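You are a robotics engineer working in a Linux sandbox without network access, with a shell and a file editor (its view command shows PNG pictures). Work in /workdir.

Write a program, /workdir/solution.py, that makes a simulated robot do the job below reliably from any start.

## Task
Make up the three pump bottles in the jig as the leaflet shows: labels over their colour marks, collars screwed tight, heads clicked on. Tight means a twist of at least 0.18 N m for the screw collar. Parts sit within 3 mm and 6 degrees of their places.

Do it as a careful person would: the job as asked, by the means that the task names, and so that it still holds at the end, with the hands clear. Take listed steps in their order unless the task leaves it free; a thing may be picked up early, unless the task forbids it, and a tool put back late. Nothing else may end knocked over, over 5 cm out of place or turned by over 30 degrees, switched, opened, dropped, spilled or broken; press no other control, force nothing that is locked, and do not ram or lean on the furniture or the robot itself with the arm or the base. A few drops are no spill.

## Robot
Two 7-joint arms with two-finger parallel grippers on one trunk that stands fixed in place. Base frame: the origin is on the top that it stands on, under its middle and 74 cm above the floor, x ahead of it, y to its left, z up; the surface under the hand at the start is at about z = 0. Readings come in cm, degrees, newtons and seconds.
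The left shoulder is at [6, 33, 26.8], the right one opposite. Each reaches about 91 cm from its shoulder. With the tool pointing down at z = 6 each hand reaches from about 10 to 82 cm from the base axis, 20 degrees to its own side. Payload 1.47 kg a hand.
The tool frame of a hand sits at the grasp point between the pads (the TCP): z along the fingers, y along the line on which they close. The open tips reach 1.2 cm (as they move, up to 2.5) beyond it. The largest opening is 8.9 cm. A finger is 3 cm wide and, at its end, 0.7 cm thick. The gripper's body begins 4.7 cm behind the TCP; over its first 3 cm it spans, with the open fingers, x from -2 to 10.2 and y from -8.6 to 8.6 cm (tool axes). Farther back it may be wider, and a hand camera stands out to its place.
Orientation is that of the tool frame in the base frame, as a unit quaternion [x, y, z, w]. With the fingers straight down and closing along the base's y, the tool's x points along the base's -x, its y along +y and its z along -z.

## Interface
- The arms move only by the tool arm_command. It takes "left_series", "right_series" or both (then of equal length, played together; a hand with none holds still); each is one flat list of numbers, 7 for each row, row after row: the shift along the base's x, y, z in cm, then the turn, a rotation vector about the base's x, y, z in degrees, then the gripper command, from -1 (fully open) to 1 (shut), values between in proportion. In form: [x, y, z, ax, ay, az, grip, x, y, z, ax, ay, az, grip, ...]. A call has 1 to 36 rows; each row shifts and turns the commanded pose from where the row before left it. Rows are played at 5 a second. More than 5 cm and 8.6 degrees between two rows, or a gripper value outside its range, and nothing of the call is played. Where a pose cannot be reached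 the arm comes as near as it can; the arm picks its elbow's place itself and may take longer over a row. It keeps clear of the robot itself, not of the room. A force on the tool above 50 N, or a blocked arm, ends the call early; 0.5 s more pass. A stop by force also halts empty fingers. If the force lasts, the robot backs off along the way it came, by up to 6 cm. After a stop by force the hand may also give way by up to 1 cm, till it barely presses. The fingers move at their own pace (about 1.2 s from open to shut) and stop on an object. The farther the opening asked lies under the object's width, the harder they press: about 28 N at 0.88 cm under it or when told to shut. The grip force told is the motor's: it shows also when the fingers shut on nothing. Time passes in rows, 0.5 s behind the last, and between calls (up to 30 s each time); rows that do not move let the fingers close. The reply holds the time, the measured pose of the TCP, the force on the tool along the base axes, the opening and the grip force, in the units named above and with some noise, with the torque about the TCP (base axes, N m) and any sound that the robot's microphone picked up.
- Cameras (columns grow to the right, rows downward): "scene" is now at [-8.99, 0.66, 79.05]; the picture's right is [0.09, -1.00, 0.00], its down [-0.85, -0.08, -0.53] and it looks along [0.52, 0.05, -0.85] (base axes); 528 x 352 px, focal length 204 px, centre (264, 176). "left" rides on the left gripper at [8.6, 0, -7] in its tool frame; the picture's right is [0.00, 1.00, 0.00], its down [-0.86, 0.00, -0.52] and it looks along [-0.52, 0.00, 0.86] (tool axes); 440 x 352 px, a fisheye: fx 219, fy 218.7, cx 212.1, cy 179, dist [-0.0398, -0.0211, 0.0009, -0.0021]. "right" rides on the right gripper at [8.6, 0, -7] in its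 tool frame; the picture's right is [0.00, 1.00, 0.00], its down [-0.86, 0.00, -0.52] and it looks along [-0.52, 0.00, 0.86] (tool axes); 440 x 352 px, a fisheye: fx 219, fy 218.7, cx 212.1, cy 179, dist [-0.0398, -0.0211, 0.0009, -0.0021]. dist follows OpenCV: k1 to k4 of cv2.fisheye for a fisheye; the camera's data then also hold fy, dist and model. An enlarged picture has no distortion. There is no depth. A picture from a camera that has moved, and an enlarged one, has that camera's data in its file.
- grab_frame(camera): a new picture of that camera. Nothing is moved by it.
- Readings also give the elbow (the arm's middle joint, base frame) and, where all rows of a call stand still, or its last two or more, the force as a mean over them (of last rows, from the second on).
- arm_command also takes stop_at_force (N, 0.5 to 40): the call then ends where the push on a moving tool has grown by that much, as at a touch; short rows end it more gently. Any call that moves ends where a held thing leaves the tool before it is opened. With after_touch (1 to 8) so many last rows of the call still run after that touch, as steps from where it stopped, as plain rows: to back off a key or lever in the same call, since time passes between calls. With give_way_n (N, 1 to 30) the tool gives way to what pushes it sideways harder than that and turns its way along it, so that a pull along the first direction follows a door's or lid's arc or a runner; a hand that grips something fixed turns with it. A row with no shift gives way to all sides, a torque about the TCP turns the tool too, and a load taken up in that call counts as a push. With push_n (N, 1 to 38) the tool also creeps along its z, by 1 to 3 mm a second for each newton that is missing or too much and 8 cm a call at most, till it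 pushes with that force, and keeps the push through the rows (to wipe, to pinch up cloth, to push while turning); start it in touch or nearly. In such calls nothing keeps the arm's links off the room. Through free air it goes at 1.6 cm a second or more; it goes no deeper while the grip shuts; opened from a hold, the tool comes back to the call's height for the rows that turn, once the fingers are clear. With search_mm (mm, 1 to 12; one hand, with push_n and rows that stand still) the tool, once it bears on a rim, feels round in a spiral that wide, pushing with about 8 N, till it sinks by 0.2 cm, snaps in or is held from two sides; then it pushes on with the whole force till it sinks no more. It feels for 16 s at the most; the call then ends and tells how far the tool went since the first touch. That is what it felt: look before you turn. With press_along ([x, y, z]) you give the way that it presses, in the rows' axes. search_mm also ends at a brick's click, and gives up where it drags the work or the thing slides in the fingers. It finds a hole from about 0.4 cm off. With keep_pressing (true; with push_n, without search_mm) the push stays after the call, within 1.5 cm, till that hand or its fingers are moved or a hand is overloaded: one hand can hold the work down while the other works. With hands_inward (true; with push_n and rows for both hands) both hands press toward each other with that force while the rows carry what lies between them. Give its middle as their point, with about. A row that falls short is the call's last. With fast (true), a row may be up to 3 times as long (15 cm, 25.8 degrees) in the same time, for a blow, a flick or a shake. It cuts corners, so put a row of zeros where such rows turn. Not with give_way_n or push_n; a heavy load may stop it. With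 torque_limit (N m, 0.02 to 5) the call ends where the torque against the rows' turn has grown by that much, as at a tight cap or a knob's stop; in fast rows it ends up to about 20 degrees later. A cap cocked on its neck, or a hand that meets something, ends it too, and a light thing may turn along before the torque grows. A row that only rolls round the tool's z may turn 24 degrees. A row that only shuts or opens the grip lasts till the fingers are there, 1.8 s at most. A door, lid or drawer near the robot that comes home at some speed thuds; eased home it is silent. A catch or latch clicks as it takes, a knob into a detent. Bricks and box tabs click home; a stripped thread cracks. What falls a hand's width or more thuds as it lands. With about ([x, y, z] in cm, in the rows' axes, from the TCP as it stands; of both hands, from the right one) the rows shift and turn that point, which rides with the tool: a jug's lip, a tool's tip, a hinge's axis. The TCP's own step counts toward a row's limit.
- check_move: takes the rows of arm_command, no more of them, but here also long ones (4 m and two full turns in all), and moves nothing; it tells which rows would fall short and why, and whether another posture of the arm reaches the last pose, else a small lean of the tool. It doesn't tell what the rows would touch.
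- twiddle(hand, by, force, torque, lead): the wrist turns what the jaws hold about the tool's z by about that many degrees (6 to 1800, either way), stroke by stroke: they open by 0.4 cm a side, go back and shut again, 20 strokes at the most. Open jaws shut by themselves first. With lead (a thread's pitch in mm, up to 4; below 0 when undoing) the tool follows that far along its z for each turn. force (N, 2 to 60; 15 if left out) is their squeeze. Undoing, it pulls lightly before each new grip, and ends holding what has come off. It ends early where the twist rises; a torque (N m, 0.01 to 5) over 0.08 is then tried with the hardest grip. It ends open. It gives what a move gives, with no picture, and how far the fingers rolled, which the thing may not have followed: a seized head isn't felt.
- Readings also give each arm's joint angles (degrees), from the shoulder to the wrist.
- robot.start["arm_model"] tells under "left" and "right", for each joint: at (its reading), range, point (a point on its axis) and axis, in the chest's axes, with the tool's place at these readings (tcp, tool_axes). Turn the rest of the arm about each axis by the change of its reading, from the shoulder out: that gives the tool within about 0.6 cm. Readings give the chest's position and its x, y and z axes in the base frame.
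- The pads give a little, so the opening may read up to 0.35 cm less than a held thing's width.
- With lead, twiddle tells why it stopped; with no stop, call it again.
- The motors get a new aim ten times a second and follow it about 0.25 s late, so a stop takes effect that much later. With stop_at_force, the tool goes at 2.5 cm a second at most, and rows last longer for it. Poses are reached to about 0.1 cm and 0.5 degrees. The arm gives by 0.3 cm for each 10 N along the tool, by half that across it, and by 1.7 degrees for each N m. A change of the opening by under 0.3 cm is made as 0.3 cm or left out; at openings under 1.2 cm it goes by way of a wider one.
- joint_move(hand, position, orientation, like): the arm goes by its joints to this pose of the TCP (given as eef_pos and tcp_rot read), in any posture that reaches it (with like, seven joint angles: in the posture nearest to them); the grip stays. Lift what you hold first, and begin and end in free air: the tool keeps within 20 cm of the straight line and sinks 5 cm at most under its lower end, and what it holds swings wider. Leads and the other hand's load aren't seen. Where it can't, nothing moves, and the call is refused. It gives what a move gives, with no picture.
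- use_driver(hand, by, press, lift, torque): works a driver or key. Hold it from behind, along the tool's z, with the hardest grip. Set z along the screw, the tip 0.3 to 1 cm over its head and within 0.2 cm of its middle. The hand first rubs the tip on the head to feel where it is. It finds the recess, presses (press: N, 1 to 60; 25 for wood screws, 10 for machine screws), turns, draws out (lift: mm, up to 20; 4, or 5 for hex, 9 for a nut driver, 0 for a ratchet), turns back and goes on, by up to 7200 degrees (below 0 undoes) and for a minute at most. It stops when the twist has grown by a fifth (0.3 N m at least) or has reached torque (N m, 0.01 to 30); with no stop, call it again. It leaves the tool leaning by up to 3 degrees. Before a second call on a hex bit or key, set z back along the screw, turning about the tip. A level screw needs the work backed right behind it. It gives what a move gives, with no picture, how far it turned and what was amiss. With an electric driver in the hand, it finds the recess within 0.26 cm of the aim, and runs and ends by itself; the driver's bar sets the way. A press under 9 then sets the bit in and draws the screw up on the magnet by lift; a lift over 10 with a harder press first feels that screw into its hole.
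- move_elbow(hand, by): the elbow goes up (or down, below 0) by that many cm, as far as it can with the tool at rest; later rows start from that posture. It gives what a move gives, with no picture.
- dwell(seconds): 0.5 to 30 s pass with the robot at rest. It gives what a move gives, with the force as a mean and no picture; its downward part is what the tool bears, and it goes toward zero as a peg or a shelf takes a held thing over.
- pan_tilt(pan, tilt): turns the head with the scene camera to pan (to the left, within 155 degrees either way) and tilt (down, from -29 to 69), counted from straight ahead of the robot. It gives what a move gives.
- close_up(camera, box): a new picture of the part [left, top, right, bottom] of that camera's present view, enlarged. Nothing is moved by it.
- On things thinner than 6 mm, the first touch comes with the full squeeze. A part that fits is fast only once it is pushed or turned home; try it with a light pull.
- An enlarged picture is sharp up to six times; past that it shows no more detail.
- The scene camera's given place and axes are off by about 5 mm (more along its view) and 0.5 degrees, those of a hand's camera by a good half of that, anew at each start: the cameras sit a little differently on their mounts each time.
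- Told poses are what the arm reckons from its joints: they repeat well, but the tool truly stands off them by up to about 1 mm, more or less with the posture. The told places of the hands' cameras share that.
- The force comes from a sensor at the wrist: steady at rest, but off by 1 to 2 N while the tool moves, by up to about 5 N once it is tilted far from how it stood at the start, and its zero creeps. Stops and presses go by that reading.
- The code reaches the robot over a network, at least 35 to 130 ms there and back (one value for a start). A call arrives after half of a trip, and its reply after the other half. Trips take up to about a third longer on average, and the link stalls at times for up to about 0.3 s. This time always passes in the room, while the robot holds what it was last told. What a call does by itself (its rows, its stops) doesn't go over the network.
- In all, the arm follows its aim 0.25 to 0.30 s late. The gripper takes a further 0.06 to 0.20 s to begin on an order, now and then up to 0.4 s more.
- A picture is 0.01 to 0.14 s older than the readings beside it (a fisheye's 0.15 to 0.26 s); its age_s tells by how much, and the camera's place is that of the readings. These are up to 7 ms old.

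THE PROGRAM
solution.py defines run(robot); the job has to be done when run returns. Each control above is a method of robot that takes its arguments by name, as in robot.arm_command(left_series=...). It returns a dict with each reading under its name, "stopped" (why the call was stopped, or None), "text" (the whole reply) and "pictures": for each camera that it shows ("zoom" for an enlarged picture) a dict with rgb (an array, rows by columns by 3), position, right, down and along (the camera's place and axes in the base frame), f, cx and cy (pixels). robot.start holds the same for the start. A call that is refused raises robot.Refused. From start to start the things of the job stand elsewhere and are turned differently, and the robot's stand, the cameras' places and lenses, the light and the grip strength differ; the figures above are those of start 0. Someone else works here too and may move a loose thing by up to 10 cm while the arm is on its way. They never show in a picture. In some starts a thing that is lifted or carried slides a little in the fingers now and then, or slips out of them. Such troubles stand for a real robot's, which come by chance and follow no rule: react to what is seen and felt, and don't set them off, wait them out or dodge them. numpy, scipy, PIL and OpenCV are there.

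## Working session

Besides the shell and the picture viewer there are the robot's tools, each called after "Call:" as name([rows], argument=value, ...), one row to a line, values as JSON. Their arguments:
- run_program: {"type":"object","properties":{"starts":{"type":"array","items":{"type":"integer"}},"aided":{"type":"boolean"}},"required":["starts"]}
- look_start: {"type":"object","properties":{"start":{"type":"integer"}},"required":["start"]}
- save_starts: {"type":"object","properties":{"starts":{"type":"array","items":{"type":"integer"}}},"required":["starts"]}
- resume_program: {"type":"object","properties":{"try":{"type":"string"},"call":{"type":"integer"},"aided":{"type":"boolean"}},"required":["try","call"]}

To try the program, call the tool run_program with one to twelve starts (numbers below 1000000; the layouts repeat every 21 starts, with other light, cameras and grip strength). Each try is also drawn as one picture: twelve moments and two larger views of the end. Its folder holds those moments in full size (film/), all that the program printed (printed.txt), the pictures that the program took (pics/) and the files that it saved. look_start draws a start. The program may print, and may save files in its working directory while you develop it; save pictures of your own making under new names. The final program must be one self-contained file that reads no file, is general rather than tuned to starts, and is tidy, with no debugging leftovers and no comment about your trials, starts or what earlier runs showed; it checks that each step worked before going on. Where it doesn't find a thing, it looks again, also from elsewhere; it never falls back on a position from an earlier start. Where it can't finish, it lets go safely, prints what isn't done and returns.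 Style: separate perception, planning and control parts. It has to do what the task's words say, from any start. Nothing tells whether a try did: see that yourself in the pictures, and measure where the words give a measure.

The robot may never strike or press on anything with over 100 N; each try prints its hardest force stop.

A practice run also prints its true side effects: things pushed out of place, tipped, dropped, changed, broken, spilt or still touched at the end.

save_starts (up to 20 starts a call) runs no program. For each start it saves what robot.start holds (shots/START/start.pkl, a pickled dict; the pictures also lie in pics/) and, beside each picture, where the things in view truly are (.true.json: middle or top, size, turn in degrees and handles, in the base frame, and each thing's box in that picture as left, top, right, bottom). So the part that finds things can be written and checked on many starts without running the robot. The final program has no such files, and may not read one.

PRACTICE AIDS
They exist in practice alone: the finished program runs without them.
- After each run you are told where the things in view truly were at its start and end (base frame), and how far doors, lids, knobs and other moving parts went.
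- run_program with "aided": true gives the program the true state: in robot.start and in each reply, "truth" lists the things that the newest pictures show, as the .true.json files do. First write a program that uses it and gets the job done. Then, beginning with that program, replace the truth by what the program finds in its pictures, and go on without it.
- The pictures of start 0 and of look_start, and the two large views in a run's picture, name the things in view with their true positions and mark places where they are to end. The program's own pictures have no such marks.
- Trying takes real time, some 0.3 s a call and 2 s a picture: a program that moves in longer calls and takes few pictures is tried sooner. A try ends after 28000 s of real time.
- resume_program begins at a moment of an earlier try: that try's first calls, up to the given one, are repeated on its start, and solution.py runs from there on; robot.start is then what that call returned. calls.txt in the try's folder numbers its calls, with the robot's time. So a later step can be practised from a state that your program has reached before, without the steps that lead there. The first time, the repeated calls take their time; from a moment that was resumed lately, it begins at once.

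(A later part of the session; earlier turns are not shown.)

```bash
cd /workdir && cat src/f_find.py src/g_hunt.py
```

```text
def hiders(view, point, things):
    """Those of the things that can come between a camera and something at a point."""
    def before(thing, piece):
        local, eye = (apply(inverse(thing.T), p) - piece.centre for p in (point, view.eye))
        nearest = np.clip(local, -piece.half, piece.half)
        return (eye - nearest) @ (local - nearest) < 0

    return [thing for thing in things if any(before(thing, piece) for piece in thing.pieces)]


def blockers(world, but=None):
    """The things that stand up from the table, save one."""
    things = [t for t in world.fixtures() if t.name in ("jig", "rack", "post")]
    return things + [part for part in world.parts if part is not but]


def sightings(world, views, part):
    """Places on the ground over which most views show the colour of a part, the likeliest first."""
    step, kind = 0.4, part.kind
    places = world.grounded(apply(world.bench, grid((-36, 32), (-60, 59), 0, step)))
    points = places + min(kind.width / 2, 1.2) * UP
    things = blockers(world) + [Thing("leaflet", LEAFLET, shifted(world.leaflet, (-1, 0, 0)))]
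    raised_ = places[..., 2] > JIG_TOP - 1
    votes, weights = 0, 0.02
    for view in views:
        values, seen = view.read(EVIDENCE[part.name](view) * (1 if kind is BOTTLE else oddness(view)), points, view.cover(things))
        seen[raised_] = view.read(values, points[raised_], view.cover([t for t in things if t.name not in ("jig", "rack")]))[1]
        weight = seen * 30 / np.maximum(np.linalg.norm(points - view.eye, axis=-1), 30)
        votes, weights = votes + weight * values, weights + weight
    votes = (votes / weights * world.on_table(places, 0.5)).astype(np.float32)
    size = min(kind.width / 3, 1.2) / step
    blobs = cv2.GaussianBlur(votes, (0, 0), size)
    if kind is not BOTTLE:
        blobs -= cv2.GaussianBlur(votes, (0, 0), 3.5 * size)
    peaks = np.argwhere((blobs >= cv2.dilate(blobs, np.ones((13, 13), np.uint8))) & (blobs > 0.12))
    rank = np.where(raised_, 0.0 if kind is INSERT else 0.3, 1.0) * blobs
    return [places[i, j] for i, j in sorted(peaks, key=lambda peak: -rank[tuple(peak)]) if rank[i, j]]


def best_views(views, point, things, count):
    """The sharpest of the views in which a point is in plain sight, with what covers each."""
    usable = []
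    for view in sorted(views, key=lambda v: -v.scale(point)):
        cover = view.cover(hiders(view, point, things))
        if view.read(cover, point[None], cover)[1][0]:
            usable.append((view, cover))
        if len(usable) == count:
            break
    return [view for view, _ in usable], [cover for _, cover in usable]


RESTING = (1.5, 1.5, 0.05, 0.2, 0.2, 25)
ANYHOW = (1.0, 1.0, 0.6, 15, 15, 15)
SUNK = (0.5, 0.5, 0.5, 3, 3, 15)
UNMOVED = (0.04, 0.04, 0.04, 0.3, 0.3, 0.3)
SLID = (0.04, 0.04, 0.4, 0.3, 0.3, 0.3)
SWUNG = (0.1, 0.04, 0.4, 0.5, 5, 0.5)
FINE = (0.3, 0.2, 0.12)


def search_pose(world, part, place, views):
    """The best fit of a part that lies anyhow near a place on the ground, or None if no view shows it."""
    kind, evidence = part.kind, EVIDENCE[part.name]
    views, covers = best_views(views, place + UP, blockers(world, part), 4)
    if not views:
        return None
    guesses = [kind.laid(turn(UP, yaw) @ R, place) for R, period in kind.rests + kind.leans
               for yaw in range(0, period or 1, 15 if kind.long else 30)]
    if kind.long:
        guesses += [shifted(T, slide * T[:3, 2]) for T in guesses[::2] if T[2, 2] < 0.5 for slide in (-2.5, 2.5)]
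    reach = 0.5 + kind.size / 5
    fits = [Fit(kind, T, views[:3], evidence, RESTING, (reach, reach / 2), covers[:3]) for T in guesses]
    fits = [Fit(kind, fit.T, views, evidence, ANYHOW, (0.6, *FINE), covers)
            for fit in sorted(fits, key=lambda f: -f.score)[:6]]
    return prefer_resting(part, sorted(fits, key=lambda f: -f.score)[:3], views, covers)


def prefer_resting(part, fits, views, covers):
    """The best fit that lies flat on the ground near one of some free fits, unless the first is clearly better."""
    kind, flats = part.kind, []
    for fit in fits:
        R, middle = kind.levelled(fit.T[:3, :3]), apply(fit.T, kind.middle)
        T = min((kind.laid(R, np.append(middle[:2], z)) for z in (0.0, BOARD_TOP, JIG_TOP, RACK_TOP)),
                key=lambda T: abs(apply(T, kind.middle)[2] - middle[2]))
        flats.append(Fit(kind, T, views, outline_evidence(part), RESTING, FINE, covers))
    flat = max(flats, key=lambda f: f.score)
    return fits[0] if fits[0].score > flat.score + 0.1 else flat


def refit(world, part, views, spread, reaches=(0.6, *FINE), hidden_by=(), spin=0):
    """The fit of a part near where it is thought to be, turned by `spin` about its axis."""
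    covers = [view.cover([*hiders(view, part.middle, blockers(world, part)), *hidden_by]) for view in views]
    return Fit(part.shape, part.T @ pose(turn(UP, spin)), views, outline_evidence(part), spread, reaches, covers)


def measure(world, part, views):
    """The best fit of a part in close views of it, or None."""
    if part.lodged:
        covers = [view.cover(hiders(view, part.middle, blockers(world, part))) for view in views]
        return prefer_resting(part, [refit(world, part, views, ANYHOW)], views, covers)
    if part.propped:
        spins = range(0, 360, 30) if part.kind is HEAD else (0,)
        return max((refit(world, part, views, SUNK, (1.0, 0.6, *FINE), spin=spin) for spin in spins), key=lambda f: f.score)
    return search_pose(world, part, world.grounded(part.middle), views)


def candidates(world, wanted, views, ruled_out):
    """Parts like a missing one that some views may show, each with its score, the best first."""
    kind, found = wanted.kind, []
    taken = [part.middle for part in world.parts + ruled_out if part.name == wanted.name]

    def fresh(point):
        return all(math.dist(point[:2], other[:2]) > 1.5 for other in taken)

    holes = [(shifted(world.seat(kind, pocket), kind.perch * UP), pocket if world.suits(wanted, pocket) else None)
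             for pocket in world.vacant(kind)]
    if kind is INSERT:
        holes += [(world.bench @ pose(None, (*hole, RACK_TOP)), None) for hole in RACK_HOLES]
    for T, pocket in holes:
        part = Part(kind, T, wanted.colour, True, pocket)
        if fresh(part.middle):
            fit = refit(world, part, best_views(views, part.middle, blockers(world), 4)[0], (0.3, 0.3, 0.1, 1, 1, 30))
            found.append((fit.score, Part(kind, fit.T, wanted.colour, True, pocket)))
    for place in [place for place in sightings(world, views, wanted) if fresh(place)][:6]:
        if not any(score > 0.5 for score, _ in found):
            fit = search_pose(world, wanted, place, views)
            if fit and fresh(apply(fit.T, kind.middle)):
                found.append((fit.score, Part(kind, fit.T, wanted.colour)))
    return sorted(found, key=lambda item: -item[0])


def fit_in_hand(part, T, view, tool, width):
    """The pose of a held part: T, unless a view clearly shows that it has slid or swung between the pads."""
    kind, across = part.kind, tool[:3, 1]
    frame = axes(np.cross(across, np.cross(across, UP)) + 1e-3 * tool[:3, 2], np.cross(across, UP) + 1e-3 * tool[:3, 0])
    pads = apply(tool, (0, 0, finger_reach(width) - 0.8))

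    def fit(slide, swing, spread, reaches=(0.7, 0.4, *FINE)):
        R = turn(across, swing)
        guess = pose(R, pads + slide * frame[:, 2] - R @ pads) @ T
        return Fit(kind, guess, [view], EVIDENCE[part.name], spread, reaches, frame=frame, pivot=pads)

    def merit(moved):
        """A pose counts the less, the more of the part it would hide and the higher it lies."""
        rise = (apply(moved.T, kind.middle) - apply(T, kind.middle))[2]
        return moved.score * min(moved.count / max(unmoved.count, 1) + 0.1, 1) - 0.06 * max(rise - 0.5, 0)

    unmoved, swinging = fit(0, 0, UNMOVED, FINE), kind.long and part.tilt > 20
    steady = kind is INSERT or kind is BOTTLE and not swinging
    motions = [(slides, (0,), SLID if steady else SWUNG) for slides in ((0, 0.5), np.arange(1, min(kind.size, 4), 0.6))]
    if swinging:
        motions += [((0, 0.7, 1.4), swings, SWUNG) for swings in ((-13, 13), (-26, 26, -39, 39, -52, 52))]
    found, bar = T, max(unmoved.score + 0.12, 0.2 if swinging else 0.3)
    for slides, swings, spread in motions:
        moved = max((fit(slide, swing, spread) for slide in slides for swing in swings), key=merit)
        if merit(moved) > bar:
            found, bar = moved.T, merit(moved) + 0.06
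    return found


def face_colour(world, views, image, T, centre, half, but=None):
    """The mean of an image over a patch that faces along the x axis of T, and how well it was seen."""
    patch = apply(T, centre + grid((-half[1], half[1]), (-half[0], half[0]), 0, 0.3)[..., ::-1])
    middle, total, weight = apply(T, centre), 0.0, 0.0
    for view in views:
        facing = T[:3, 0] @ unit(view.eye - middle)
        if facing > 0.3:
            cover = view.cover(hiders(view, middle + 0.3 * T[:3, 0], blockers(world, but)))
            values, seen = view.read(image(view), patch, cover)
            share = min(facing * view.scale(middle) / 5, 1) / seen.size
            total, weight = total + share * values[seen].sum(), weight + share * seen.sum()
    return total / max(weight, 1e-6), weight


def label_chances(world, bottle, views):
    """For each side of a bottle, how much it looks like the labelled one: 0.5 where it was not seen."""
    chances = []
    for side in range(4):
        colour, weight = face_colour(world, views, EVIDENCE[bottle.name], bottle.T @ pose(turn(UP, 90 * side)),
                                     np.array([2.2, 0, 5.5]), (1.0, 1.8), bottle)
        chances.append(0.5 + (0.5 - colour) * min(weight / 0.5, 1))
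    return np.array(chances)


def turn_to_label(world, bottle, views):
    """Turns a bottle's frame to the side that most likely bears the label; tells whether that is certain."""
    chances = label_chances(world, bottle, views)
    bottle.T = bottle.T @ pose(turn(UP, 90 * np.argmax(chances)))
    second, best = np.sort(chances)[-2:]
    print("label", bottle.name, chances)  # DEV
    return best > 0.7 and best - second > 0.15


def read_marks(world, views):
    """The colours of the marks in front of the pockets, or None if the views leave them in doubt."""
    front = world.bench @ pose(turn(UP, 180))
    found = {}
    for colour, (pocket, y) in itertools.product(COLOURS, enumerate(POCKET_PLACES)):
        value, weight = face_colour(world, views, EVIDENCE[f"{colour} bottle"], front, np.array([4.5, -y, 3.55]), (1.5, 0.45))
        found[colour, pocket] = value * min(weight / 0.5, 1)
    orders = sorted((sum(found[colour, pocket] for pocket, colour in enumerate(order)), order)
                    for order in itertools.permutations(COLOURS))
    return orders[-1][1] if orders[-1][0] - orders[-2][0] > 0.5 else None


def in_sight(eye, points, things):
    """Which points no thing hides from an eye."""
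    clear = np.ones(points.shape[:-1], bool)
    for thing in things:
        start, ends = (apply(inverse(thing.T), p) for p in (eye, points))
        for piece in thing.pieces:
            half = piece.half - np.array([0.2, 0.2, 0]) * piece.corner
            a, b = ((piece.centre + side * half - start) / (ends - start) for side in (-1, 1))
            clear &= np.minimum(a, b).max(axis=-1) > np.minimum(np.maximum(a, b).min(axis=-1), 1)
    return clear


def known_edges(world, view, width):
    """A mask of the leaflet and of the edges of the other known things."""
    known = view.cover([Thing("leaflet", LEAFLET, shifted(world.leaflet, (-0.8, 0, 0)))])
    for thing in [t for t in world.fixtures() if t.name in ("jig", "rack", "board")] + world.parts:
        for piece in thing.pieces:
            for points in (piece.points, piece.points[piece.points[:, 2] == piece.points[:, 2].max()]):
                mask = np.zeros_like(known)
                view.paint(mask, apply(thing.T, points))
                known |= cv2.morphologyEx(mask, cv2.MORPH_GRADIENT, np.ones((3, 3), np.uint8))
    return cv2.dilate(known, np.ones((width, width), np.uint8))


class RodSearch:
    """Finds a long part that lies or leans anyhow near a place, by its two flanks and its colour.

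    A rod is the part's middle and the direction of its axis. Random rods climb to where they
    match the pictures, which get sharper from stage to stage while the rods get fewer.
    """

    CELL, HALF = 0.6, np.array([15.0, 19.0, 8.0])
    STAGES = ((0.5, 4000, 8), (0.3, 800, 20), (0.15, 200, 30), (0.07, 40, 30))

    def __init__(self, world, part, place, views):
        self.part, self.views, self.place = part, views, place
        self.along, self.radii = (part.kind.flanks - (part.kind.middle[2], 0)).T
        self.low = np.append(place[:2] - self.HALF[:2], -self.CELL)
        counts = (2 * self.HALF / self.CELL).astype(int)
        cells = self.low + (np.moveaxis(np.indices(counts), 0, -1) + 0.5) * self.CELL
        things = blockers(world, part) + [thing for thing in world.fixtures() if thing.name == "leaflet"]
        self.seen = [view.read(view.robot_mask(), cells, view.robot_mask())[1] & in_sight(view.eye, cells, things)
                     for view in views]
        self.room = Space(world.fixtures() + world.parts).clearance(np.pad(cells, [(0, 0)] * 3 + [(0, 1)])[..., None, :])
        self.fields = [edge_field(view) * (1 - known_edges(world, view, 3))[..., None] for view in views]
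        self.random = np.random.default_rng(len(views))

    def poses(self, count=6):
        rods = np.hstack([self.low + self.random.random((500000, 3)) * self.HALF * (2, 2, 1.5),
                          unit(self.random.normal(size=(500000, 3)) * (1, 1, 0.6))])
        rods = rods[np.abs(np.concatenate([self._gaps(some) for some in np.array_split(rods, 20)]) - 0.2) < 1]
        for blur, kept, rounds in self.STAGES:
            maps = self._maps(blur)
            scores = np.concatenate([self._scores(some, maps) for some in np.array_split(rods, len(rods) // 20000 + 1)])
            best = self._distinct(rods, scores)[:kept]
            rods, scores = rods[best], scores[best]
            for _ in range(rounds):
                tried = self._jiggled(rods, blur)
                tried_scores = self._scores(tried, maps)
                better = tried_scores > scores
                rods[better], scores[better] = tried[better], tried_scores[better]
        best = self._distinct(rods, scores)[:count]
        self.top = scores[best]  # DEV
        turns = [axes(rod[3:], UP + 0.01) for rod in rods[best]]
        return [pose(R, rod[:3] - R @ self.part.kind.middle) for R, rod in zip(turns, rods[best])]

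    @staticmethod
    def _distinct(rods, scores):
        """The best rod of each neighbourhood, the best first."""
        order = np.argsort(-scores)[:20000]
        return order[np.sort(np.unique(np.floor(rods[order] * (0.4, 0.4, 0.4, 2, 2, 2)), axis=0, return_index=True)[1])]

    def _jiggled(self, rods, blur):
        random, count = self.random, (len(rods), 1)
        rods = rods + random.normal(size=rods.shape) * random.uniform(0.3, 1.5, count) * blur * np.repeat((0.8, 0.2), 3)
        slides = random.normal(size=count) * random.choice((0, 0.4, 2), count)
        return np.hstack([rods[:, :3] + slides * rods[:, 3:], unit(rods[:, 3:]) * random.choice((1, 1, 1, 1, -1), count)])

    def _points(self, rods):
        points = rods[:, None, :3] + self.along[:, None] * rods[:, None, 3:]
        cells = np.clip(((points - self.low) / self.CELL).astype(int), 0, np.array(self.room.shape) - 1)
        return points, tuple(np.moveaxis(cells, -1, 0))

    def _gaps(self, rods):
        return (self.room[self._points(rods)[1]] - self.radii).min(axis=1)

    def _maps(self, blur):
        colour = paleness if self.part.kind is INSERT else EVIDENCE[self.part.name]
        sizes = [max(blur * view.scale(self.place), 0.8) for view in self.views]
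        return [(np.clip(cv2.GaussianBlur(field, (0, 0), size) * size * 1.3, -1, 1), cv2.GaussianBlur(colour(view), (0, 0), size))
                for view, field, size in zip(self.views, self.fields, sizes)]

    def _scores(self, rods, maps):
        points, cells = self._points(rods)
        total, weight = 0, 0.2 * len(self.views) * len(self.along)
        for view, seen, (field, colour) in zip(self.views, self.seen, maps):
            side = unit(np.cross(rods[:, 3:], rods[:, :3] - view.eye))[:, None] * self.radii[:, None]
            a, b = view.project(points + side), view.project(points - side)
            right, down = unit((a + b)[:, -1] - (a + b)[:, 0]).T
            normal = np.column_stack([down ** 2 - right ** 2, -2 * right * down])[:, None]
            flanks = [(view.sample(field, pixels) * normal).sum(axis=2) for pixels in (a, b)]
            edges = np.maximum(np.mean(flanks, axis=0) + np.min(flanks, axis=0), -0.2) / 2
            if self.part.kind is BOTTLE:
                across = [view.sample(colour, a + share * (b - a)) for share in (0.15, 0.5, 0.85, -0.25, 1.25)]
                merit = edges + (np.mean(across[:3], axis=0) + np.max(across[:3], axis=0) - np.mean(across[3:], axis=0)) / 2
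            else:
                merit = edges * (0.3 + 0.7 * view.sample(colour, (a + b) / 2))
            total, weight = total + (merit * seen[cells]).sum(axis=1), weight + seen[cells].sum(axis=1)
        gaps = self._gaps(rods)
        return total / weight - 0.2 * np.maximum(0, -gaps - 0.6) - 0.1 * np.maximum(0, gaps - 1)


def hunt(world, wanted, place, views):
    """Parts like a missing long one that lie or lean anyhow near a place, each with its score, the best first."""
    kind, found = wanted.kind, []
    for T in RodSearch(world, wanted, place, views).poses():
        part = Part(kind, T, wanted.colour)
        part.lodged = True
        fit = max((refit(world, part, views, ANYHOW, (1.6, 0.8, 0.5, *FINE) if kind is BOTTLE else (0.6, *FINE), spin=spin)
                   for spin in np.linspace(0, kind.symmetry, 4 if kind.symmetry else 1, endpoint=False)), key=lambda f: f.score)
        part.T = fit.T
        found.append((fit.score, part))
    return sorted(found, key=lambda item: -item[0])
```

```bash
cd /workdir && cat src/l_plan.py
```

```text
class Space:
    """Distances from spheres to a set of things, up to FAR."""

    FAR = 5.0

    def __init__(self, things, doubt=0.0):
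        self.solids, self.doubt = [], doubt
        for thing in things:
            for piece in thing.pieces:
                R = thing.T[:3, :3]
                self.solids.append((apply(thing.T, piece.centre), R, np.abs(R) @ piece.half, piece))

    def clearance(self, spheres):
        """The least gap of each set of spheres along the last but one axis; negative on overlap."""
        flat = spheres.reshape(-1, 4)
        x, y, z, radius = np.ascontiguousarray(flat.T)
        radius = radius + self.doubt
        reach = radius + self.FAR
        gaps = np.full(len(flat), self.FAR)
        for centre, R, extent, piece in self.solids:
            near = np.flatnonzero(np.abs(z - centre[2]) < extent[2] + reach)
            near = near[np.abs(y[near] - centre[1]) < extent[1] + reach[near]]
            near = near[np.abs(x[near] - centre[0]) < extent[0] + reach[near]]
            if len(near):
                q = np.abs((flat[near, :3] - centre) @ R) - piece.half
                across = self._box(q[:, 0] + piece.corner, q[:, 1] + piece.corner) - piece.corner
                gaps[near] = np.minimum(gaps[near], self._box(across, q[:, 2]) - radius[near])
        return gaps.reshape(spheres.shape[:-1]).min(axis=-1)

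    @staticmethod
    def _box(a, b):
        return np.hypot(np.maximum(a, 0), np.maximum(b, 0)) + np.minimum(np.maximum(a, b), 0)


def sphere_gaps(sets, others):
    """The least gap between each set of spheres and one other set."""
    flat = sets.reshape(-1, 4)
    gaps = (cdist(flat[:, :3], others[:, :3]) - others[:, 3]).min(axis=1) - flat[:, 3]
    return gaps.reshape(sets.shape[:-1]).min(axis=-1)


def lowest(spheres):
    return (spheres[..., 2] - spheres[..., 3]).min(axis=-1)


def straight(poses, steps):
    """The given poses with evenly spaced ones in between."""
    return np.array([poses[0]] + [between(A, B, (k + 1) / steps) for A, B in zip(poses, poses[1:]) for k in range(steps)])


class Station:
    """A posture from which an arm's tool can follow some poses in straight lines."""

    def __init__(self, arm, poses, trace, cost):
        self.arm, self.poses, self.trace, self.cost = arm, poses, trace, cost
        self.choice = None


class Planner:
    """Finds postures and routes for one arm at a time."""

    HAND_BULK = np.array([(0, 0, -15, 4.5), (0, 0, -9, 5.5), (9, 0, -8.3, 2.2), (0, 4.5, -4, 4.0), (0, -4.5, -4, 4.0)])

    def __init__(self, world, arms):
        self.world, self.arms = world, arms
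        self.random = np.random.default_rng(0)
        self.unreached = {arm: np.full((1, 7), np.inf) for arm in arms}

    def other(self, arm):
        return next(a for a in self.arms if a is not arm)

    def space(self, without=()):
        return Space([t for t in self.world.obstacles() if t not in without and t.name not in without],
                     self.world.doubt)

    def link_gaps(self, arm, Q, space):
        """The least gaps between the arm's links and the room or its own body, and to the other arm's foot."""
        kin, other = arm.kin, self.other(arm).kin
        spheres = kin.spheres(Q, self.HAND_BULK)
        link = np.append(kin.link_of, np.full(len(self.HAND_BULK), 7))
        gaps = space.clearance(spheres[:, (link > 1) & (link < 7)])
        for outer, inner in ((link >= 5, link <= 2), (link == 7, (link == 3) | (link == 4))):
            a, b = spheres[:, outer, None], spheres[:, None, inner]
            own = np.linalg.norm(a[..., :3] - b[..., :3], axis=-1) - a[..., 3] - b[..., 3]
            gaps = np.minimum(gaps, own.min(axis=(1, 2)) + 0.5)
        return gaps, sphere_gaps(spheres[:, link > 1], other.links[other.link_of < 2])

    def seeds(self, arm, goals):
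        kin = arm.kin
        wrists = goals[:, :3, 3] - 22 * goals[:, :3, 2] - kin.shoulder
        heading = np.degrees(np.arctan2(wrists[:, 1], wrists[:, 0])) * kin.axes[0, 2]
        shapes = np.array([(-swivel, -15, swivel, 110, roll, 75, 0) for swivel in (0, -35, 35) for roll in (0, -90, 90)]
                          + [(-swivel, 25, -swivel, 70, 0, 80, 0) for swivel in (-40, 40)]
                          + [(0, -15, 0, 110, 0, -20, 0)], float)
        seeds = np.repeat(shapes[None], len(goals), axis=0)
        seeds[..., 0] += heading[:, None]
        return np.concatenate([np.radians(seeds), np.broadcast_to(arm.joints, (len(goals), 1, 7))], axis=1)

    def stations(self, arm, courses, space):
        """For each list of tool poses the best station, or None. The hand itself is not checked."""
        steps = 3 + int(max([gap(A, B)[1] for A, B in zip(courses[0], courses[0][1:])], default=0) / 20)
        paths = np.array([straight(poses, steps) for poses in courses])
        seeds = self.seeds(arm, paths[:, 0])
        owner, Q = np.repeat(np.arange(len(paths)), seeds.shape[1]), seeds.reshape(-1, 7)
        found = [None] * len(paths)
        for _ in range(2):
            cramped = {}
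            for k, trace, cost, room in sorted(self._traces(arm, paths, owner, Q, space), key=lambda t: t[2]):
                if room > 1.2 and (found[k] is None or cost < found[k].cost):
                    found[k] = Station(arm, courses[k], trace, cost)
                cramped.setdefault(k, trace[0] if room < 3 else None)
            cramped = {k: q for k, q in cramped.items() if q is not None}
            if not cramped:
                break
            Q, swings = np.array(list(cramped.values())), np.array([-1.3, -0.85, -0.4, 0.4, 0.85, 1.3])
            Q = (Q[:, None] + swings[:, None] * arm.kin.swivel(Q)[:, None]).reshape(-1, 7)
            owner = np.repeat(list(cramped), len(swings))
        return found

    def _traces(self, arm, paths, owner, seeds, space):
        """For each seed that leads along its path: the path's number, the joint angles, a cost and the least gap."""
        kin = arm.kin
        Q, good = kin.solve(paths[owner, 0], seeds)
        good &= (kin.slack(Q) > 6) & (cdist(Q, self.unreached[arm], "chebyshev").min(axis=1) > 0.3)
        if not good.any():
            return []
        owner = owner[good]
        traces, good = kin.follow(Q[good], paths[owner])
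        slack = kin.slack(traces).min(axis=1)
        good &= slack > 6
        if not good.any():
            return []
        owner, traces, slack = owner[good], traces[good], slack[good]
        gaps, to_other = (g.reshape(len(traces), -1).min(axis=1) for g in self.link_gaps(arm, traces.reshape(-1, 7), space))
        gaps, J = np.minimum(gaps, to_other - 2), np.degrees(traces)
        costs = (np.maximum(0, 30 - slack) / 20 + np.maximum(0, 4 - gaps) / 2 + np.clip(14 - to_other, 0, 6) / 2
                 + np.maximum(0, 45 - J[..., 3].min(axis=1)) / 25 + np.maximum(0, -50 - J[:, 0, 1]) / 15
                 + np.maximum(0, 25 - np.abs(J[..., 5]).min(axis=1)) / 20
                 + 0.3 * (J[:, 0, 2] / 70) ** 2 + 0.3 * (J[:, 0, 4] / 100) ** 2
                 + np.ptp(J[..., :6], axis=1).max(axis=1) / 100
                 + np.abs(J[:, 0] - np.degrees(arm.joints)).sum(axis=1) / 800)
        return zip(owner, traces, costs, gaps)

    def best_station(self, arms, courses, costs, space, batch=24):
        """The cheapest station of any of the arms for any of the courses (its `choice`), or None."""
        order, best = np.argsort(costs, kind="stable"), None
        for first in range(0, len(order), batch):
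            chosen = order[first:first + batch]
            if best and costs[chosen[0]] + 0.4 > best.cost:
                break
            for arm in arms:
                for k, station in zip(chosen, self.stations(arm, [courses[k] for k in chosen], space)):
                    if station:
                        station.cost, station.choice = station.cost + costs[k], k
                        best = station if not best or station.cost < best.cost else best
        return best

    def viewpoint(self, arms, target, distance, azimuth_cost=None, slants=(27, 42), beyond=None):
        """A station from which a hand's camera has a clear view of a point.

        azimuth_cost rates the direction in which the camera stands off from the point.
        """
        sight = np.array([-LENS[0], 0.0, math.sqrt(distance ** 2 - LENS[0] ** 2)])
        poses, costs = [], []
        for azimuth, slant, roll in itertools.product(range(0, 360, 20), slants, (0, -40, 40, -90, 90, 180)):
            out = level(azimuth) * math.sin(math.radians(slant)) + UP * math.cos(math.radians(slant))
            R = turn(out, roll) @ axes(-out, UP) @ axes(sight, (0, 0, -1)).T
            poses.append(pose(R, target + distance * out - R @ LENS))
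            costs.append(angle(R[:, 2], -UP) / 50 + (azimuth_cost(azimuth) if azimuth_cost else 0))
        poses, costs = np.array(poses), np.array(costs)
        space = self.space()
        lenses = poses[:, :3, :3] @ LENS + poses[:, :3, 3]
        rays = target + unit(lenses - target)[:, None] * np.linspace(1.5, distance, 16)[:, None]
        rays = np.concatenate([rays, np.full((*rays.shape[:2], 1), -self.world.doubt)], axis=2)
        hidden = self.space([beyond, "unseen"]).clearance(rays)
        hands = carried(poses, hand_spheres(WIDEST))
        costs += 3.0 * (hidden < 0.1) + np.maximum(0, 1 - hidden) + np.maximum(0, PART_CEILING - lowest(hands)) / 4
        free = space.clearance(hands) > 2.0
        return self.best_station(arms, poses[free, None], costs[free], space)

    def rest(self, arm, busy=None):
        """A station near the arm's own shoulder, away from the spheres `busy` of the other arm."""
        kin, space = arm.kin, self.space()
        courses, costs = [], []
        spots = ((26, 6), (26, 18), (34, 6), (34, 18), (34, 30))
        for heading, (radius, height) in itertools.product((20, 0, 45, 80, 120, -25), spots):
            out = level(heading * kin.side)
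            courses.append([pose(axes(-UP + out * height / 30, out), kin.shoulder + radius * out + height * UP)])
            costs.append(abs(heading - 20) / 100 + radius / 30 + height / 40)
        load, best = arm.load(), None
        for station, cost in zip(self.stations(arm, courses, space), costs):
            if station:
                moving = kin.spheres(station.trace[:1], load)[:, np.count_nonzero(kin.link_of < 2):]
                apart = 20.0 if busy is None else min(sphere_gaps(moving, busy)[0], 20.0)
                station.cost += cost + (20 - apart) ** 2 / 60
                if apart > 3 and space.clearance(moving)[0] > 3 and (not best or station.cost < best.cost):
                    best = station
        return best

    def rule_out(self, station):
        """Keeps postures like that of a station from being chosen again."""
        self.unreached[station.arm] = np.vstack([self.unreached[station.arm], station.trace[0]])

    def route(self, arm, goal, stride):
        """Joint angles to pass through on a free way to `goal`, if possible above all loose parts; or None.

        They lie at most `stride` degrees apart.
        """
        way = self._way(arm, goal, PART_CEILING) or self._way(arm, goal, 0.0)
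        return way and [q for a, b in zip(way, way[1:]) for q in self._split(arm.kin, a, b, stride)]

    def _way(self, arm, goal, floor):
        kin, other, start = arm.kin, self.other(arm), arm.joints
        space, load = self.space(), arm.load()
        standing = other.kin.spheres(other.joints[None], other.load())[0]

        def clearance(Q):
            hand = carried(kin.tool(Q), load)
            body = kin.spheres(Q, self.HAND_BULK)[:, np.count_nonzero(kin.link_of < 2):]
            gaps = [space.clearance(hand), self.link_gaps(arm, Q, space)[0], sphere_gaps(body, standing) - 2]
            return np.column_stack([np.min(gaps, axis=0), lowest(hand) - floor + 2.5])

        ends = np.array([start, goal])
        end_gaps, end_tools = clearance(ends) - 0.15, kin.tool(ends)

        def free(Q):
            away = cdist(kin.tool(Q)[:, :3, 3], end_tools[:, :3, 3])
            return (clearance(Q) > np.minimum(2.5, (end_gaps + 0.2 * away[..., None]).min(axis=1))).all(axis=1)

        def passable(a, b):
            count = int(np.degrees(np.abs(b - a) @ (1.2, 1.2, 1, 1, 0.6, 0.6, 0.3)) / 4) + 3
            return free(np.linspace(a, b, count)).all()

        direct = np.linspace(start, goal, 5)
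        detours = [shifted(T, lift * UP + back * unit((kin.shoulder - T[:3, 3]) * (1, 1, 0)))
                   for lift, back in ((6, 0), (14, 0), (8, 12)) for T in kin.tool(direct)]
        extra, good = kin.solve(np.array(detours), np.tile(direct, (3, 1)))
        extra, nodes, known = extra[good], ends, {}
        for spread in (0.15, 0.3, 0.5, 0.8, 0.3, None):
            extra = extra[kin.slack(extra) > 8]
            nodes = np.vstack([nodes, extra[free(extra)][:25]]) if len(extra) else nodes
            way = self._search(nodes, known, passable)
            if way or spread is None:
                return way and list(nodes[way])
            extra = self.random.normal(self.random.choice(np.vstack([direct, direct, nodes[:17]]), 80), spread)

    @staticmethod
    def _search(nodes, known, passable, budget=120):
        """The shortest way from node 0 to node 1, checking links only as they are needed."""
        lengths = cdist(*[nodes * (1.2, 1.2, 1, 1, 0.6, 0.6, 0.4)] * 2) + 0.3
        for _ in range(budget):
            for (a, b), good in known.items():
                if not good:
                    lengths[a, b] = lengths[b, a] = 0
            before = dijkstra(lengths, indices=1, return_predecessors=True)[1]
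            way = [0]
            while way[-1] > 1 or len(way) == 1:
                way.append(before[way[-1]])
            if way[-1] < 0:
                return None
            for link in zip(way, way[1:]):
                if link not in known:
                    known[link] = passable(*nodes[list(link)])
                if not known[link]:
                    break
            else:
                return way
        return None

    def _split(self, kin, a, b, stride):
        """Cuts a joint-space line into stretches that are short and straight enough for joint_move."""
        tools = kin.tool(np.linspace(a, b, 9))
        tips = tools[:, :3, 3]
        bend = np.linalg.norm(tips - np.linspace(tips[0], tips[-1], 9), axis=1).max()
        distance, degrees = np.sum([gap(A, B) for A, B in zip(tools, tools[1:])], axis=0)
        short = max(3 * distance, degrees, *np.degrees(np.abs(b - a))) < stride
        if short and bend < 12 and tips[:, 2].min() > min(tips[0, 2], tips[-1, 2]) - 2.5:
            return [b]
        return self._split(kin, a, (a + b) / 2, stride) + self._split(kin, (a + b) / 2, b, stride)
```

```bash
cd /workdir && cat src/l_reach.py src/m_control.py
```

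```text
RELEASE = 0.9
LEAST_GAP, BRUSHING = 0.14, -0.3

# A way to deal with a part: the goals to take it to, the steepest pitch of the hold, a cost for
# what is left to do afterwards, and the least gap between the fingers and what lies round the part.
Choice = collections.namedtuple("Choice", "goals steepest left least_gap", defaults=(180, 0, LEAST_GAP))


class Hold:
    """A way to hold a part: the tool's pose in the part's frame, and the openings on it and before."""

    def __init__(self, tool, width, opening, cost):
        self.tool, self.width, self.opening, self.cost = tool, width, opening, cost

    def moved(self, tool):
        return Hold(tool, self.width, self.opening, self.cost)


class Goal:
    """A pose in which a part is let go, `fall` above its rest: in a pocket's stack, in a hole or on the ground."""

    def __init__(self, rest, fall, cost, pocket=None, propped=False):
        self.rest, self.fall, self.cost, self.pocket = rest, fall, cost, pocket
        self.propped = propped or pocket is not None
        self.T = shifted(rest, fall * UP)

    def moved(self, shift):
        return Goal(shifted(self.rest, shift), self.fall, self.cost, self.pocket, self.propped)


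@functools.cache
def hand_room(width, opening):
    """Spheres round the room that a hand needs to close from one opening to another."""
    spheres = hand_spheres(opening)
    spheres[:, 3] += 0.4 * (spheres[:, 2] < -2.5)
    closed = hand_spheres(width)
    return np.vstack([spheres, closed[closed[:, 2] > finger_reach(width) - 1]])


@functools.cache
def ways_to_hold(kind, grip):
    """Tool poses in a part's frame that bring the pads onto a grip: poses, pitches, costs and groups.

    Pitch 0 is from the part's top; the poses of one group differ only by small shifts.
    """
    (low, high), reach = grip.heights, finger_reach(grip.width)
    line = np.outer(np.linspace(low, high, 25), UP)
    rolls = np.array([grip.frame @ pose(turn(UP, roll)) for roll in grip.rolls])
    centres = (high - 1.5, (low + high) / 2, low + 1.5) if high - low > 3 else ((low + high) / 2,)
    pitches = (0, 180, *(sign * pitch for pitch in (12, 25, 35, 45, 55, 65, 77, 90, 103, 125, 135, 145, 162) for sign in (1, -1)))
    shifts = list(itertools.product((0.1, 0.3, 0.55, 0.8, 1.1, 1.4), (0, -0.5, 0.5, -0.8, 0.8, -1.05, 1.05, -1.3, 1.3)))
    rows = []
    for group, (pitch, centre) in enumerate(itertools.product(pitches, centres)):
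        R = turn((0, 1, 0), 180 + pitch)
        for bite, side in shifts:
            T = pose(R, centre * UP + R @ (side, 0, bite - reach))
            x, _, z = apply(inverse(T), line).T
            inset = np.minimum(np.minimum(1.55 - np.abs(x), reach - z), z - reach + 4)
            firmness = np.clip(inset / 0.5, 0, 1).mean() * (high - low) / min(high - low, 2.5)
            if firmness > 0.3 and inset.max() > 0.4:
                cost = grip.cost + 3 * (1 - min(firmness, 1)) + 4 * max(0.6 - firmness, 0) + 0.2 * abs(side) + 0.1 * (high - centre) * (len(centres) > 1)
                rows += [(roll @ T, pitch, cost, group * len(rolls) + k) for k, roll in enumerate(rolls)]
    return tuple(map(np.array, zip(*rows)))


def raised(T, spheres, least):
    """A pose lifted till the spheres that ride with it are above all loose parts."""
    return shifted(T, max(least, PART_CEILING + 1 - lowest(carried(T, spheres))) * UP)


def drawn_back(T, distance):
    return shifted(T, -distance * T[:3, 2])


class Handling:
    """Chooses how a part is grasped and where it is put."""

    GROUND = ("table", "board")
    GOOD_ENOUGH = 6.0

    def __init__(self, planner):
        self.planner, self.world = planner, planner.world
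        self.failed_grasps, self.detours = [], 0

    def seats(self, part, pockets):
        """The goals that mount a part over one of the pockets."""
        kind, goals = part.kind, []
        yaws = (0,) if kind is BOTTLE else range(-180, 180, 15)
        for pocket, yaw, fall in itertools.product(pockets, yaws, (0, 1) if kind is COLLAR else (0,)):
            T = self.world.seat(kind, pocket) @ pose(turn(UP, yaw), kind.perch * UP)
            goals.append(Goal(T, fall, 1 + abs(yaw) / 200 if kind is HEAD and yaw else 3 * fall, pocket))
        return sorted(goals, key=lambda goal: goal.cost)

    def free_spots(self, part, R, falls=(0,)):
        """The goals that lay a part, turned by R and any yaw, on roomy level ground near the jig."""
        world, around = self.world, np.array([level(a) for a in range(0, 360, 45)])
        places = world.grounded(apply(world.bench, grid((-26, 14), (-36, 52), 0, 2.0).reshape(-1, 3)))
        radius = np.linalg.norm((part.kind.points - part.kind.middle) @ R[:2].T, axis=1).max() + 1
        even = np.ptp(world.grounded(places[:, None] + radius * around)[..., 2], axis=1) < 0.1
        places = places[even & (places[:, 2] < BOARD_TOP + 1) & world.on_table(places, 8)]
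        probes = np.column_stack([places + UP, np.full(len(places), radius + 1.5)])[:, None]
        room = self.planner.space([part, *self.GROUND]).clearance(probes)
        tall = Space([thing for thing in world.fixtures() if thing.name in ("post", "walls", "leaflet")])
        headroom = tall.clearance(np.column_stack([places + 20 * UP, np.full(len(places), 18.0)])[:, None])
        elbow_room = cdist(places[:, :2], [arm.kin.shoulder[:2] for arm in self.planner.arms]).min(axis=1)
        costs = (np.linalg.norm(places - world.bench[:3, 3], axis=1) / 30 - room / 2.5
                 + np.maximum(0, 3 - headroom) / 4 + np.maximum(0, 27 - elbow_room) / 4)
        costs[room <= 0] = np.inf
        goals = []
        for _ in range(6):
            best = np.argmin(costs)
            if np.isfinite(costs[best]):
                goals += [Goal(part.kind.laid(turn(UP, yaw) @ R, places[best]), fall, costs[best] + 2 + 3 * fall)
                          for yaw in range(0, 360, 30) for fall in falls]
            costs[np.linalg.norm(places - places[best], axis=1) < 7] = np.inf
        return sorted(goals, key=lambda goal: goal.cost)

    def refuges(self, part, R):
        """The goals that lay down a part that is held turned by R, as near to a way of resting as can be."""
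        rest, goals = part.kind.levelled(R), []
        for share in (0, 0.35, 0.6, 1):
            spots = self.free_spots(part, between(pose(rest), pose(R), share)[:3, :3], (0, 0.8))
            goals += [Goal(goal.rest, goal.fall, goal.cost + 6 * share) for goal in spots]
        return sorted(goals, key=lambda goal: goal.cost)

    def rack_spots(self, part):
        """The goals that stand a part, as it is, on the rack, where a level hand can get at it."""
        R, goals = part.kind.levelled(part.T[:3, :3]), []
        for place, yaw in itertools.product(RACK_SHELVES, range(-60, 61, 30)):
            turned = turn(UP, bearing(self.world.bench[:3, 0]) + yaw - bearing(R[:, 0])) @ R
            goals.append(Goal(part.kind.laid(turned, apply(self.world.bench, (*place, RACK_TOP))), 0, abs(yaw) / 60))
        return sorted(goals, key=lambda goal: goal.cost)

    def _support(self, kind, goal):
        """The things right under a goal."""
        if goal.pocket is None:
            height = apply(goal.T, kind.points)[:, 2].min() - goal.fall
            return [Thing("ground", [block((-30, 30), (-30, 30), (height - 9, height))], pose(None, goal.T[:3, 3] * (1, 1, 0)))]
        stack = [part for part in self.world.parts if part.pocket == goal.pocket and part.kind is not kind]
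        return stack + [thing for thing in self.world.fixtures() if thing.name == "jig"] * (kind is BOTTLE)

    def holds(self, part, choice):
        """The holds that leave the hand room at the part and over the goals, the best first."""
        kind, planner, best = part.kind, self.planner, {}
        highest = max(choice.goals, key=lambda goal: goal.fall)
        own, support = Space([Thing(kind.name, kind.pieces, pose())]), Space(self._support(kind, highest))
        on_rack = part.middle[2] > RACK_TOP
        under, flattest = ((*self.GROUND, "rack"), 0.25) if on_rack else (self.GROUND, -0.22)
        ground = Space([thing for thing in self.world.fixtures() if thing.name in under])
        others = planner.space([part, *under])
        for grip, spare in itertools.product(kind.grips, (1.8, 0.9) if choice.least_gap > 0 else (0.9, 0.6)):
            tools, pitches, costs, groups = ways_to_hold(kind, grip)
            at_part, at_goal = part.T @ tools, highest.T @ tools
            keep = np.flatnonzero((np.abs(pitches) <= choice.steepest) & (at_part[:, 2, 2] < flattest)
                                  & (np.abs(at_part[:, 2, 1]) < 0.62) & (at_goal[:, 2, 2] < 0.6))
            room, letting_go = (hand_room(grip.width, grip.width + more) for more in (spare, RELEASE))
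            for space, poses, spheres, least in ((ground, at_part, room, choice.least_gap),
                                                 (support, at_goal, letting_go, 0.1),
                                                 (own, tools, hand_spheres(grip.width + 0.5), 0.2),
                                                 (others, at_part, room, choice.least_gap)):
                keep = keep[space.clearance(carried(poses[keep], spheres)) > least] if len(keep) else keep
            if not len(keep):
                continue
            to_ground, to_others = (space.clearance(carried(at_part[keep], room)) for space in (ground, others))
            total = (costs[keep] + 0.6 * (spare < 1) + np.abs(pitches[keep]) / 60 + 2.5 * np.abs(at_part[keep, 2, 1])
                     + np.degrees(np.arccos(-at_part[keep, 2, 2].clip(-1, 1))) / 50
                     + 2 * np.maximum(0, 1 - to_others) + 3 * np.maximum(0, 0.35 - to_ground)
                     + 15 * (np.maximum(0, LEAST_GAP - to_others) + np.maximum(0, LEAST_GAP - to_ground))
                     + 3 * np.maximum(0, 0.5 - support.clearance(carried(at_goal[keep], letting_go))))
            for T in self.failed_grasps:
                total += 1.5 * (np.linalg.norm((at_part[keep] - T)[:, :3] * (3, 3, 3, 1), axis=(1, 2)) < 1.8)
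            for k, cost in zip(keep, total):
                if (grip, groups[k]) not in best or cost < best[grip, groups[k]].cost:
                    best[grip, groups[k]] = Hold(tools[k], grip.width, grip.width + spare, cost)
        return sorted(best.values(), key=lambda hold: hold.cost)

    @staticmethod
    def _clear_of(part, hold):
        """How far the tool has to draw back to have its finger tips clear of the part."""
        return min(finger_reach(hold.width) - apply(inverse(hold.tool), part.kind.points)[:, 2].min() + 1.2, 7.0)

    def pick_course(self, part, hold):
        """Tool poses above the part, just before it, on it, and with it lifted."""
        hand, grasp = hand_room(hold.width, hold.opening), part.T @ hold.tool
        ready = drawn_back(grasp, self._clear_of(part, hold))
        load = np.vstack([hand, carried(inverse(hold.tool), part.kind.spheres)])
        return [raised(ready, hand, 1), ready, grasp, raised(grasp, load, 4)]

    def put_course(self, part, hold, goal):
        """Tool poses above the goal, on it, clear of the part, and lifted away."""
        hand, release = hand_room(hold.width, hold.width + RELEASE), goal.T @ hold.tool
        clear = drawn_back(release, self._clear_of(part, hold))
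        load = np.vstack([hand, carried(inverse(hold.tool), part.kind.spheres)])
        return [raised(release, load, 4 if goal.pocket is None else part.kind.hover), release, clear, raised(clear, hand, 2)]

    @staticmethod
    def _gaps(courses, spheres, space):
        """The least gap of the spheres along each course."""
        courses = np.array(courses)
        halfway = courses[:, 1:].copy()
        halfway[..., :3, 3] = (courses[:, 1:, :3, 3] + courses[:, :-1, :3, 3]) / 2
        return space.clearance(carried(np.concatenate([courses, halfway], axis=1), spheres)).min(axis=1)

    def put_station(self, arm, part, hold, goals):
        """The best station to put a held part at one of the goals, and that goal; or None."""
        planner, hand = self.planner, hand_room(hold.width, hold.width + RELEASE)
        space = planner.space([part])
        courses = np.array([self.put_course(part, hold, goal) for goal in goals])
        free = np.flatnonzero(self._gaps(courses, hand, space) > 0.08)
        if not len(free):
            return None
        bulk = hand[hand[:, 2] < -2.5]
        costs = np.array([goals[k].cost for k in free]) + np.maximum(0, 1.5 - self._gaps(courses[free], bulk, space))
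        station = planner.best_station([arm], courses[free], costs, space)
        return station and (station, goals[free[station.choice]])

    def pick_station(self, part, choice):
        """The best station to grasp a part such that it can be put at one of a choice's goals, and the hold; or None."""
        planner, space, goals = self.planner, self.planner.space([part]), choice.goals
        holds, best, tries = self.holds(part, choice) if goals else [], None, 0
        for first in range(0, min(len(holds), 240), 24):
            batch = [(hold, self.pick_course(part, hold)) for hold in holds[first:first + 24]]
            batch = [(hold, course) for hold, course in batch
                     if self._gaps([course], hand_room(hold.width, hold.opening), space)[0] > choice.least_gap]
            options = [(hold, station) for arm in planner.arms if batch
                       for (hold, _), station in zip(batch, planner.stations(arm, [c for _, c in batch], space)) if station]
            for hold, station in sorted(options, key=lambda option: option[0].cost + option[1].cost):
                station.cost += hold.cost
                tries += 1 + 5 * bool(best)
                if tries > 60 or best and station.cost + goals[0].cost + 0.5 > best[0].cost:
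                    break
                put = self.put_station(station.arm, part, hold, goals)
                if put and (not best or station.cost + put[0].cost < best[0].cost):
                    station.cost += put[0].cost
                    best = (station, hold)
            if best or tries > 60:
                break
        return best

    def choices(self, part, pockets):
        """Ways to deal with a part, from the plainest way to mount it to a mere move into the open."""
        kind, seats = part.kind, self.seats(part, pockets)
        if part.tilt < (20 if kind is BOTTLE else 120):
            yield Choice(seats, 0)
            yield Choice(seats, 35)
        if kind is not INSERT and 10 < part.tilt < 120:
            yield Choice(self.free_spots(part, np.eye(3)), 90)
        if kind is not BOTTLE:
            yield Choice(seats, 110)
        if part.tilt > 120:
            if kind is not BOTTLE and part.middle[2] < RACK_TOP:
                yield Choice(self.rack_spots(part))
            for R, _ in kind.rests:
                if abs(R[2, 2]) < 0.5:
                    yield Choice(self.free_spots(part, R, (0, 0.4, 0.8)), left=4)
        spots = [goal for goal in self.free_spots(part, kind.levelled(part.T[:3, :3]))
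                 if not self.detours or self.planner.random.random() < 0.3]
        yield Choice(spots, left=6)
        yield Choice(spots, left=30, least_gap=BRUSHING)

    def plan(self, part, pockets):
        """The station and hold to grasp a part by, and the goals to take it to; or None."""
        best, least, detour = None, math.inf, False
        for choice in self.choices(part, pockets):
            left = choice.left * (1 + self.detours)
            found = self.pick_station(part, choice) if least > self.GOOD_ENOUGH + left else None
            if found and found[0].cost + left < least:
                best, least, detour = (*found, choice.goals), found[0].cost + left, left > 0
        self.detours = self.detours + 1 if detour else 0
        return best

    def overhead_station(self, part, height, yaws, rolls, opening):
        """The best station to work straight down on a mounted part, with the tool rolled to and fro."""
        courses = []
        for yaw in yaws:
            T = pose(axes(-UP, level(yaw)), np.append(part.T[:2, 3], height))
            turned = [pose(turn(UP, roll) @ T[:3, :3], T[:3, 3]) for roll in rolls]
            courses.append([shifted(T, 7 * UP), T, *turned, shifted([T, *turned][-1], 7 * UP)])
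        space = self.planner.space([p for p in self.world.parts if p.pocket == part.pocket])
        hand = hand_room(opening, opening)
        gaps = np.array([space.clearance(carried(straight(course, 3), hand)).min() for course in courses])
        free = np.flatnonzero(gaps > LEAST_GAP)
        return self.planner.best_station(self.planner.arms, [courses[k] for k in free], np.maximum(0, 2 - gaps[free]), space)


# ---------------------------------------------------------------------------------------------
# Control: the arms and their grippers.
# ---------------------------------------------------------------------------------------------

class Setback(Exception):
    """A step has not worked and can be tried anew; things may have moved `near` some place."""

    def __init__(self, reason, near=None):
        super().__init__(reason)
        self.near = near


class Refusal(Setback):
    """The robot has not taken an order."""


class Stuck(Exception):
    """The job cannot go on."""


class Link:
    """The connection to the robot, with its latest readings."""

    def __init__(self, robot):
        self.robot = robot
        self.readings = dict(robot.start)
        self.settled, self.clicks = True, 0

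    def call(self, control, **arguments):
        try:
            reply = getattr(self.robot, control)(**arguments)
        except self.robot.Refused as refusal:
            raise Refusal(f"{control} was refused: {refusal}") from None
        self.readings.update(reply)
        self.clicks += any(sound in (reply.get("heard") or "") for sound in ("snap", "click"))
        if control not in ("grab_frame", "close_up"):
            self.settled = control == "dwell"
        return reply

    def settle(self):
        if not self.settled:
            self.call("dwell", seconds=0.5)


class Arm:
    def __init__(self, link, name):
        self.link, self.name = link, name
        self.kin = Kinematics(link.readings["arm_model"][name], np.array(link.readings["chest position"]))
        self.opening = min(self.width, WIDEST)
        self.held, self.hold = None, None

    def _reading(self, what):
        return np.array(self.link.readings[f"{self.name}_{what}"], float)

    @property
    def tool(self):
        return pose(Rotation.from_quat(self._reading("tcp_rot")).as_matrix(), self._reading("eef_pos"))

    @property
    def joints(self):
        return np.radians(self._reading("joint angles"))

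    @property
    def width(self):
        return float(self._reading("grip_width"))

    @property
    def force(self):
        return self._reading("force")

    @property
    def holding(self):
        """Whether the part that was taken is still between the fingers."""
        return self.held is not None and self.width > max(self.hold.width - 0.55, self.hold.width / 2)

    @property
    def held_pose(self):
        return self.tool @ inverse(self.hold.tool)

    def load(self):
        """Spheres round the hand and the part in it, in the tool frame."""
        spheres = hand_spheres(self.width)
        if self.held is None:
            return spheres
        return np.vstack([spheres, carried(inverse(self.hold.tool), self.held.kind.spheres)])

    def play(self, rows, **options):
        grip = float(np.clip(1 - 2 * self.opening / WIDEST, -1, 1))
        series = [float(v) for row in rows for v in (*row, grip)]
        return self.link.call("arm_command", **{f"{self.name}_series": series}, **options)

    def set_opening(self, width):
        self.opening = width
        self.play([np.zeros(6)])

    def _line(self, goal, step, **options):
        """Moves the tool straight toward a pose, `step` cm a row; returns why it was stopped, or None."""
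        start = self.tool
        distance, degrees = gap(start, goal)
        count = max(1, math.ceil(max(distance / step, degrees / 6)))
        row = np.append(goal[:3, 3] - start[:3, 3], np.degrees(rot_log(goal[:3, :3] @ start[:3, :3].T))) / count
        for first in range(0, count, 36):
            stopped = self.play([row] * min(36, count - first), **options)["stopped"]
            if stopped:
                return stopped
        return None

    def move(self, goal, step=1.5):
        stopped = self._line(goal, step)
        if stopped:
            raise Setback(f"the {self.name} hand was {stopped}")

    def touch(self, goal, force, step=0.4):
        """Moves toward a pose till the push has grown by `force`; tells whether it has."""
        stopped = self._line(goal, step, stop_at_force=force)
        self.link.settle()
        if self.held and not self.holding:
            raise Setback(f"the {self.held.name} has left the fingers")
        return bool(stopped)

    def place(self, goal, point=(0, 0, 0)):
        """Brings the tool to a pose through free air, and takes out the error left at a point that rides with it."""
        self.move(goal)
        self.link.settle()
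        for _ in range(2):
            miss = apply(goal, point) - apply(self.tool, point)
            if 0.06 < np.linalg.norm(miss) < 1:
                self.play([(*miss, 0, 0, 0)])
                self.link.settle()
        distance, degrees = gap(self.tool, goal)
        if distance > 0.4 or degrees > 2:
            raise Setback(f"the {self.name} hand stays {distance:.1f} cm and {degrees:.0f} degrees off its aim")

    def roll(self, degrees):
        """Turns the tool about the vertical."""
        self.move(pose(turn(UP, degrees) @ self.tool[:3, :3], self.tool[:3, 3]))
        self.link.settle()

    def twiddle(self, degrees, torque, lead):
        """Turns what is between the fingers, stroke by stroke; tells whether the twist reached the torque."""
        reply = self.link.call("twiddle", hand=self.name, by=degrees, force=20, torque=torque, lead=lead)
        self.opening = self.width
        return "torque" in (reply["stopped"] or "")

    def travel(self, route):
        """Goes through some postures; tells whether the arm has taken each of them."""
        for q in route:
            T = self.kin.tool(q[None])[0]
            try:
                reply = self.link.call("joint_move", hand=self.name, position=T[:3, 3].tolist(),
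                                       orientation=Rotation.from_matrix(T[:3, :3]).as_quat().tolist(),
                                       like=np.degrees(q).tolist())
            except Refusal:
                return False
            if reply["stopped"] or gap(self.tool, T)[0] > 1.5:
                raise Setback(f"the {self.name} arm was stopped on its way: {reply['stopped']}")
            wanted, taken = self.kin.spheres(np.array([q, self.joints]), Planner.HAND_BULK)
            if np.linalg.norm(wanted - taken, axis=1).max() > 5:
                print("other posture", np.degrees(q), np.degrees(self.joints))  # DEV
                return False
        return True


class Mover:
    """Takes one arm to a station while the other keeps out of its way."""

    def __init__(self, planner):
        self.planner = planner
        self.resting = set()

    def go(self, station):
        arm, other = station.arm, self.planner.other(station.arm)
        busy = arm.kin.spheres(np.vstack([arm.joints, station.trace[::2]]), Planner.HAND_BULK)
        standing = other.kin.spheres(other.joints[None], Planner.HAND_BULK)[:, np.count_nonzero(other.kin.link_of < 2):]
        if other not in self.resting or sphere_gaps(standing, busy[1:].reshape(-1, 4))[0] < 8:
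            if not self.park(other, busy.reshape(-1, 4)):
                self.planner.rule_out(station)
                raise Setback(f"the {other.name} arm has no place to wait")
        if not self._travel(station):
            self.resting.discard(other)
            raise Setback(f"the {arm.name} arm finds no free way")

    def park(self, arm, busy=None):
        """Takes an arm to a place of rest; tells whether it has come there."""
        for _ in range(3):
            station = self.planner.rest(arm, busy)
            if station and self._travel(station):
                self.resting.add(arm)
                return True
        return False

    def _travel(self, station):
        """Tells whether the arm has come to the station; if not, that station is not chosen again."""
        arm = station.arm
        self.resting.discard(arm)
        for stride in (100, 45):
            route = self.planner.route(arm, station.trace[0], stride)
            if route and arm.travel(route):
                return True
        self.planner.rule_out(station)
        return False
```

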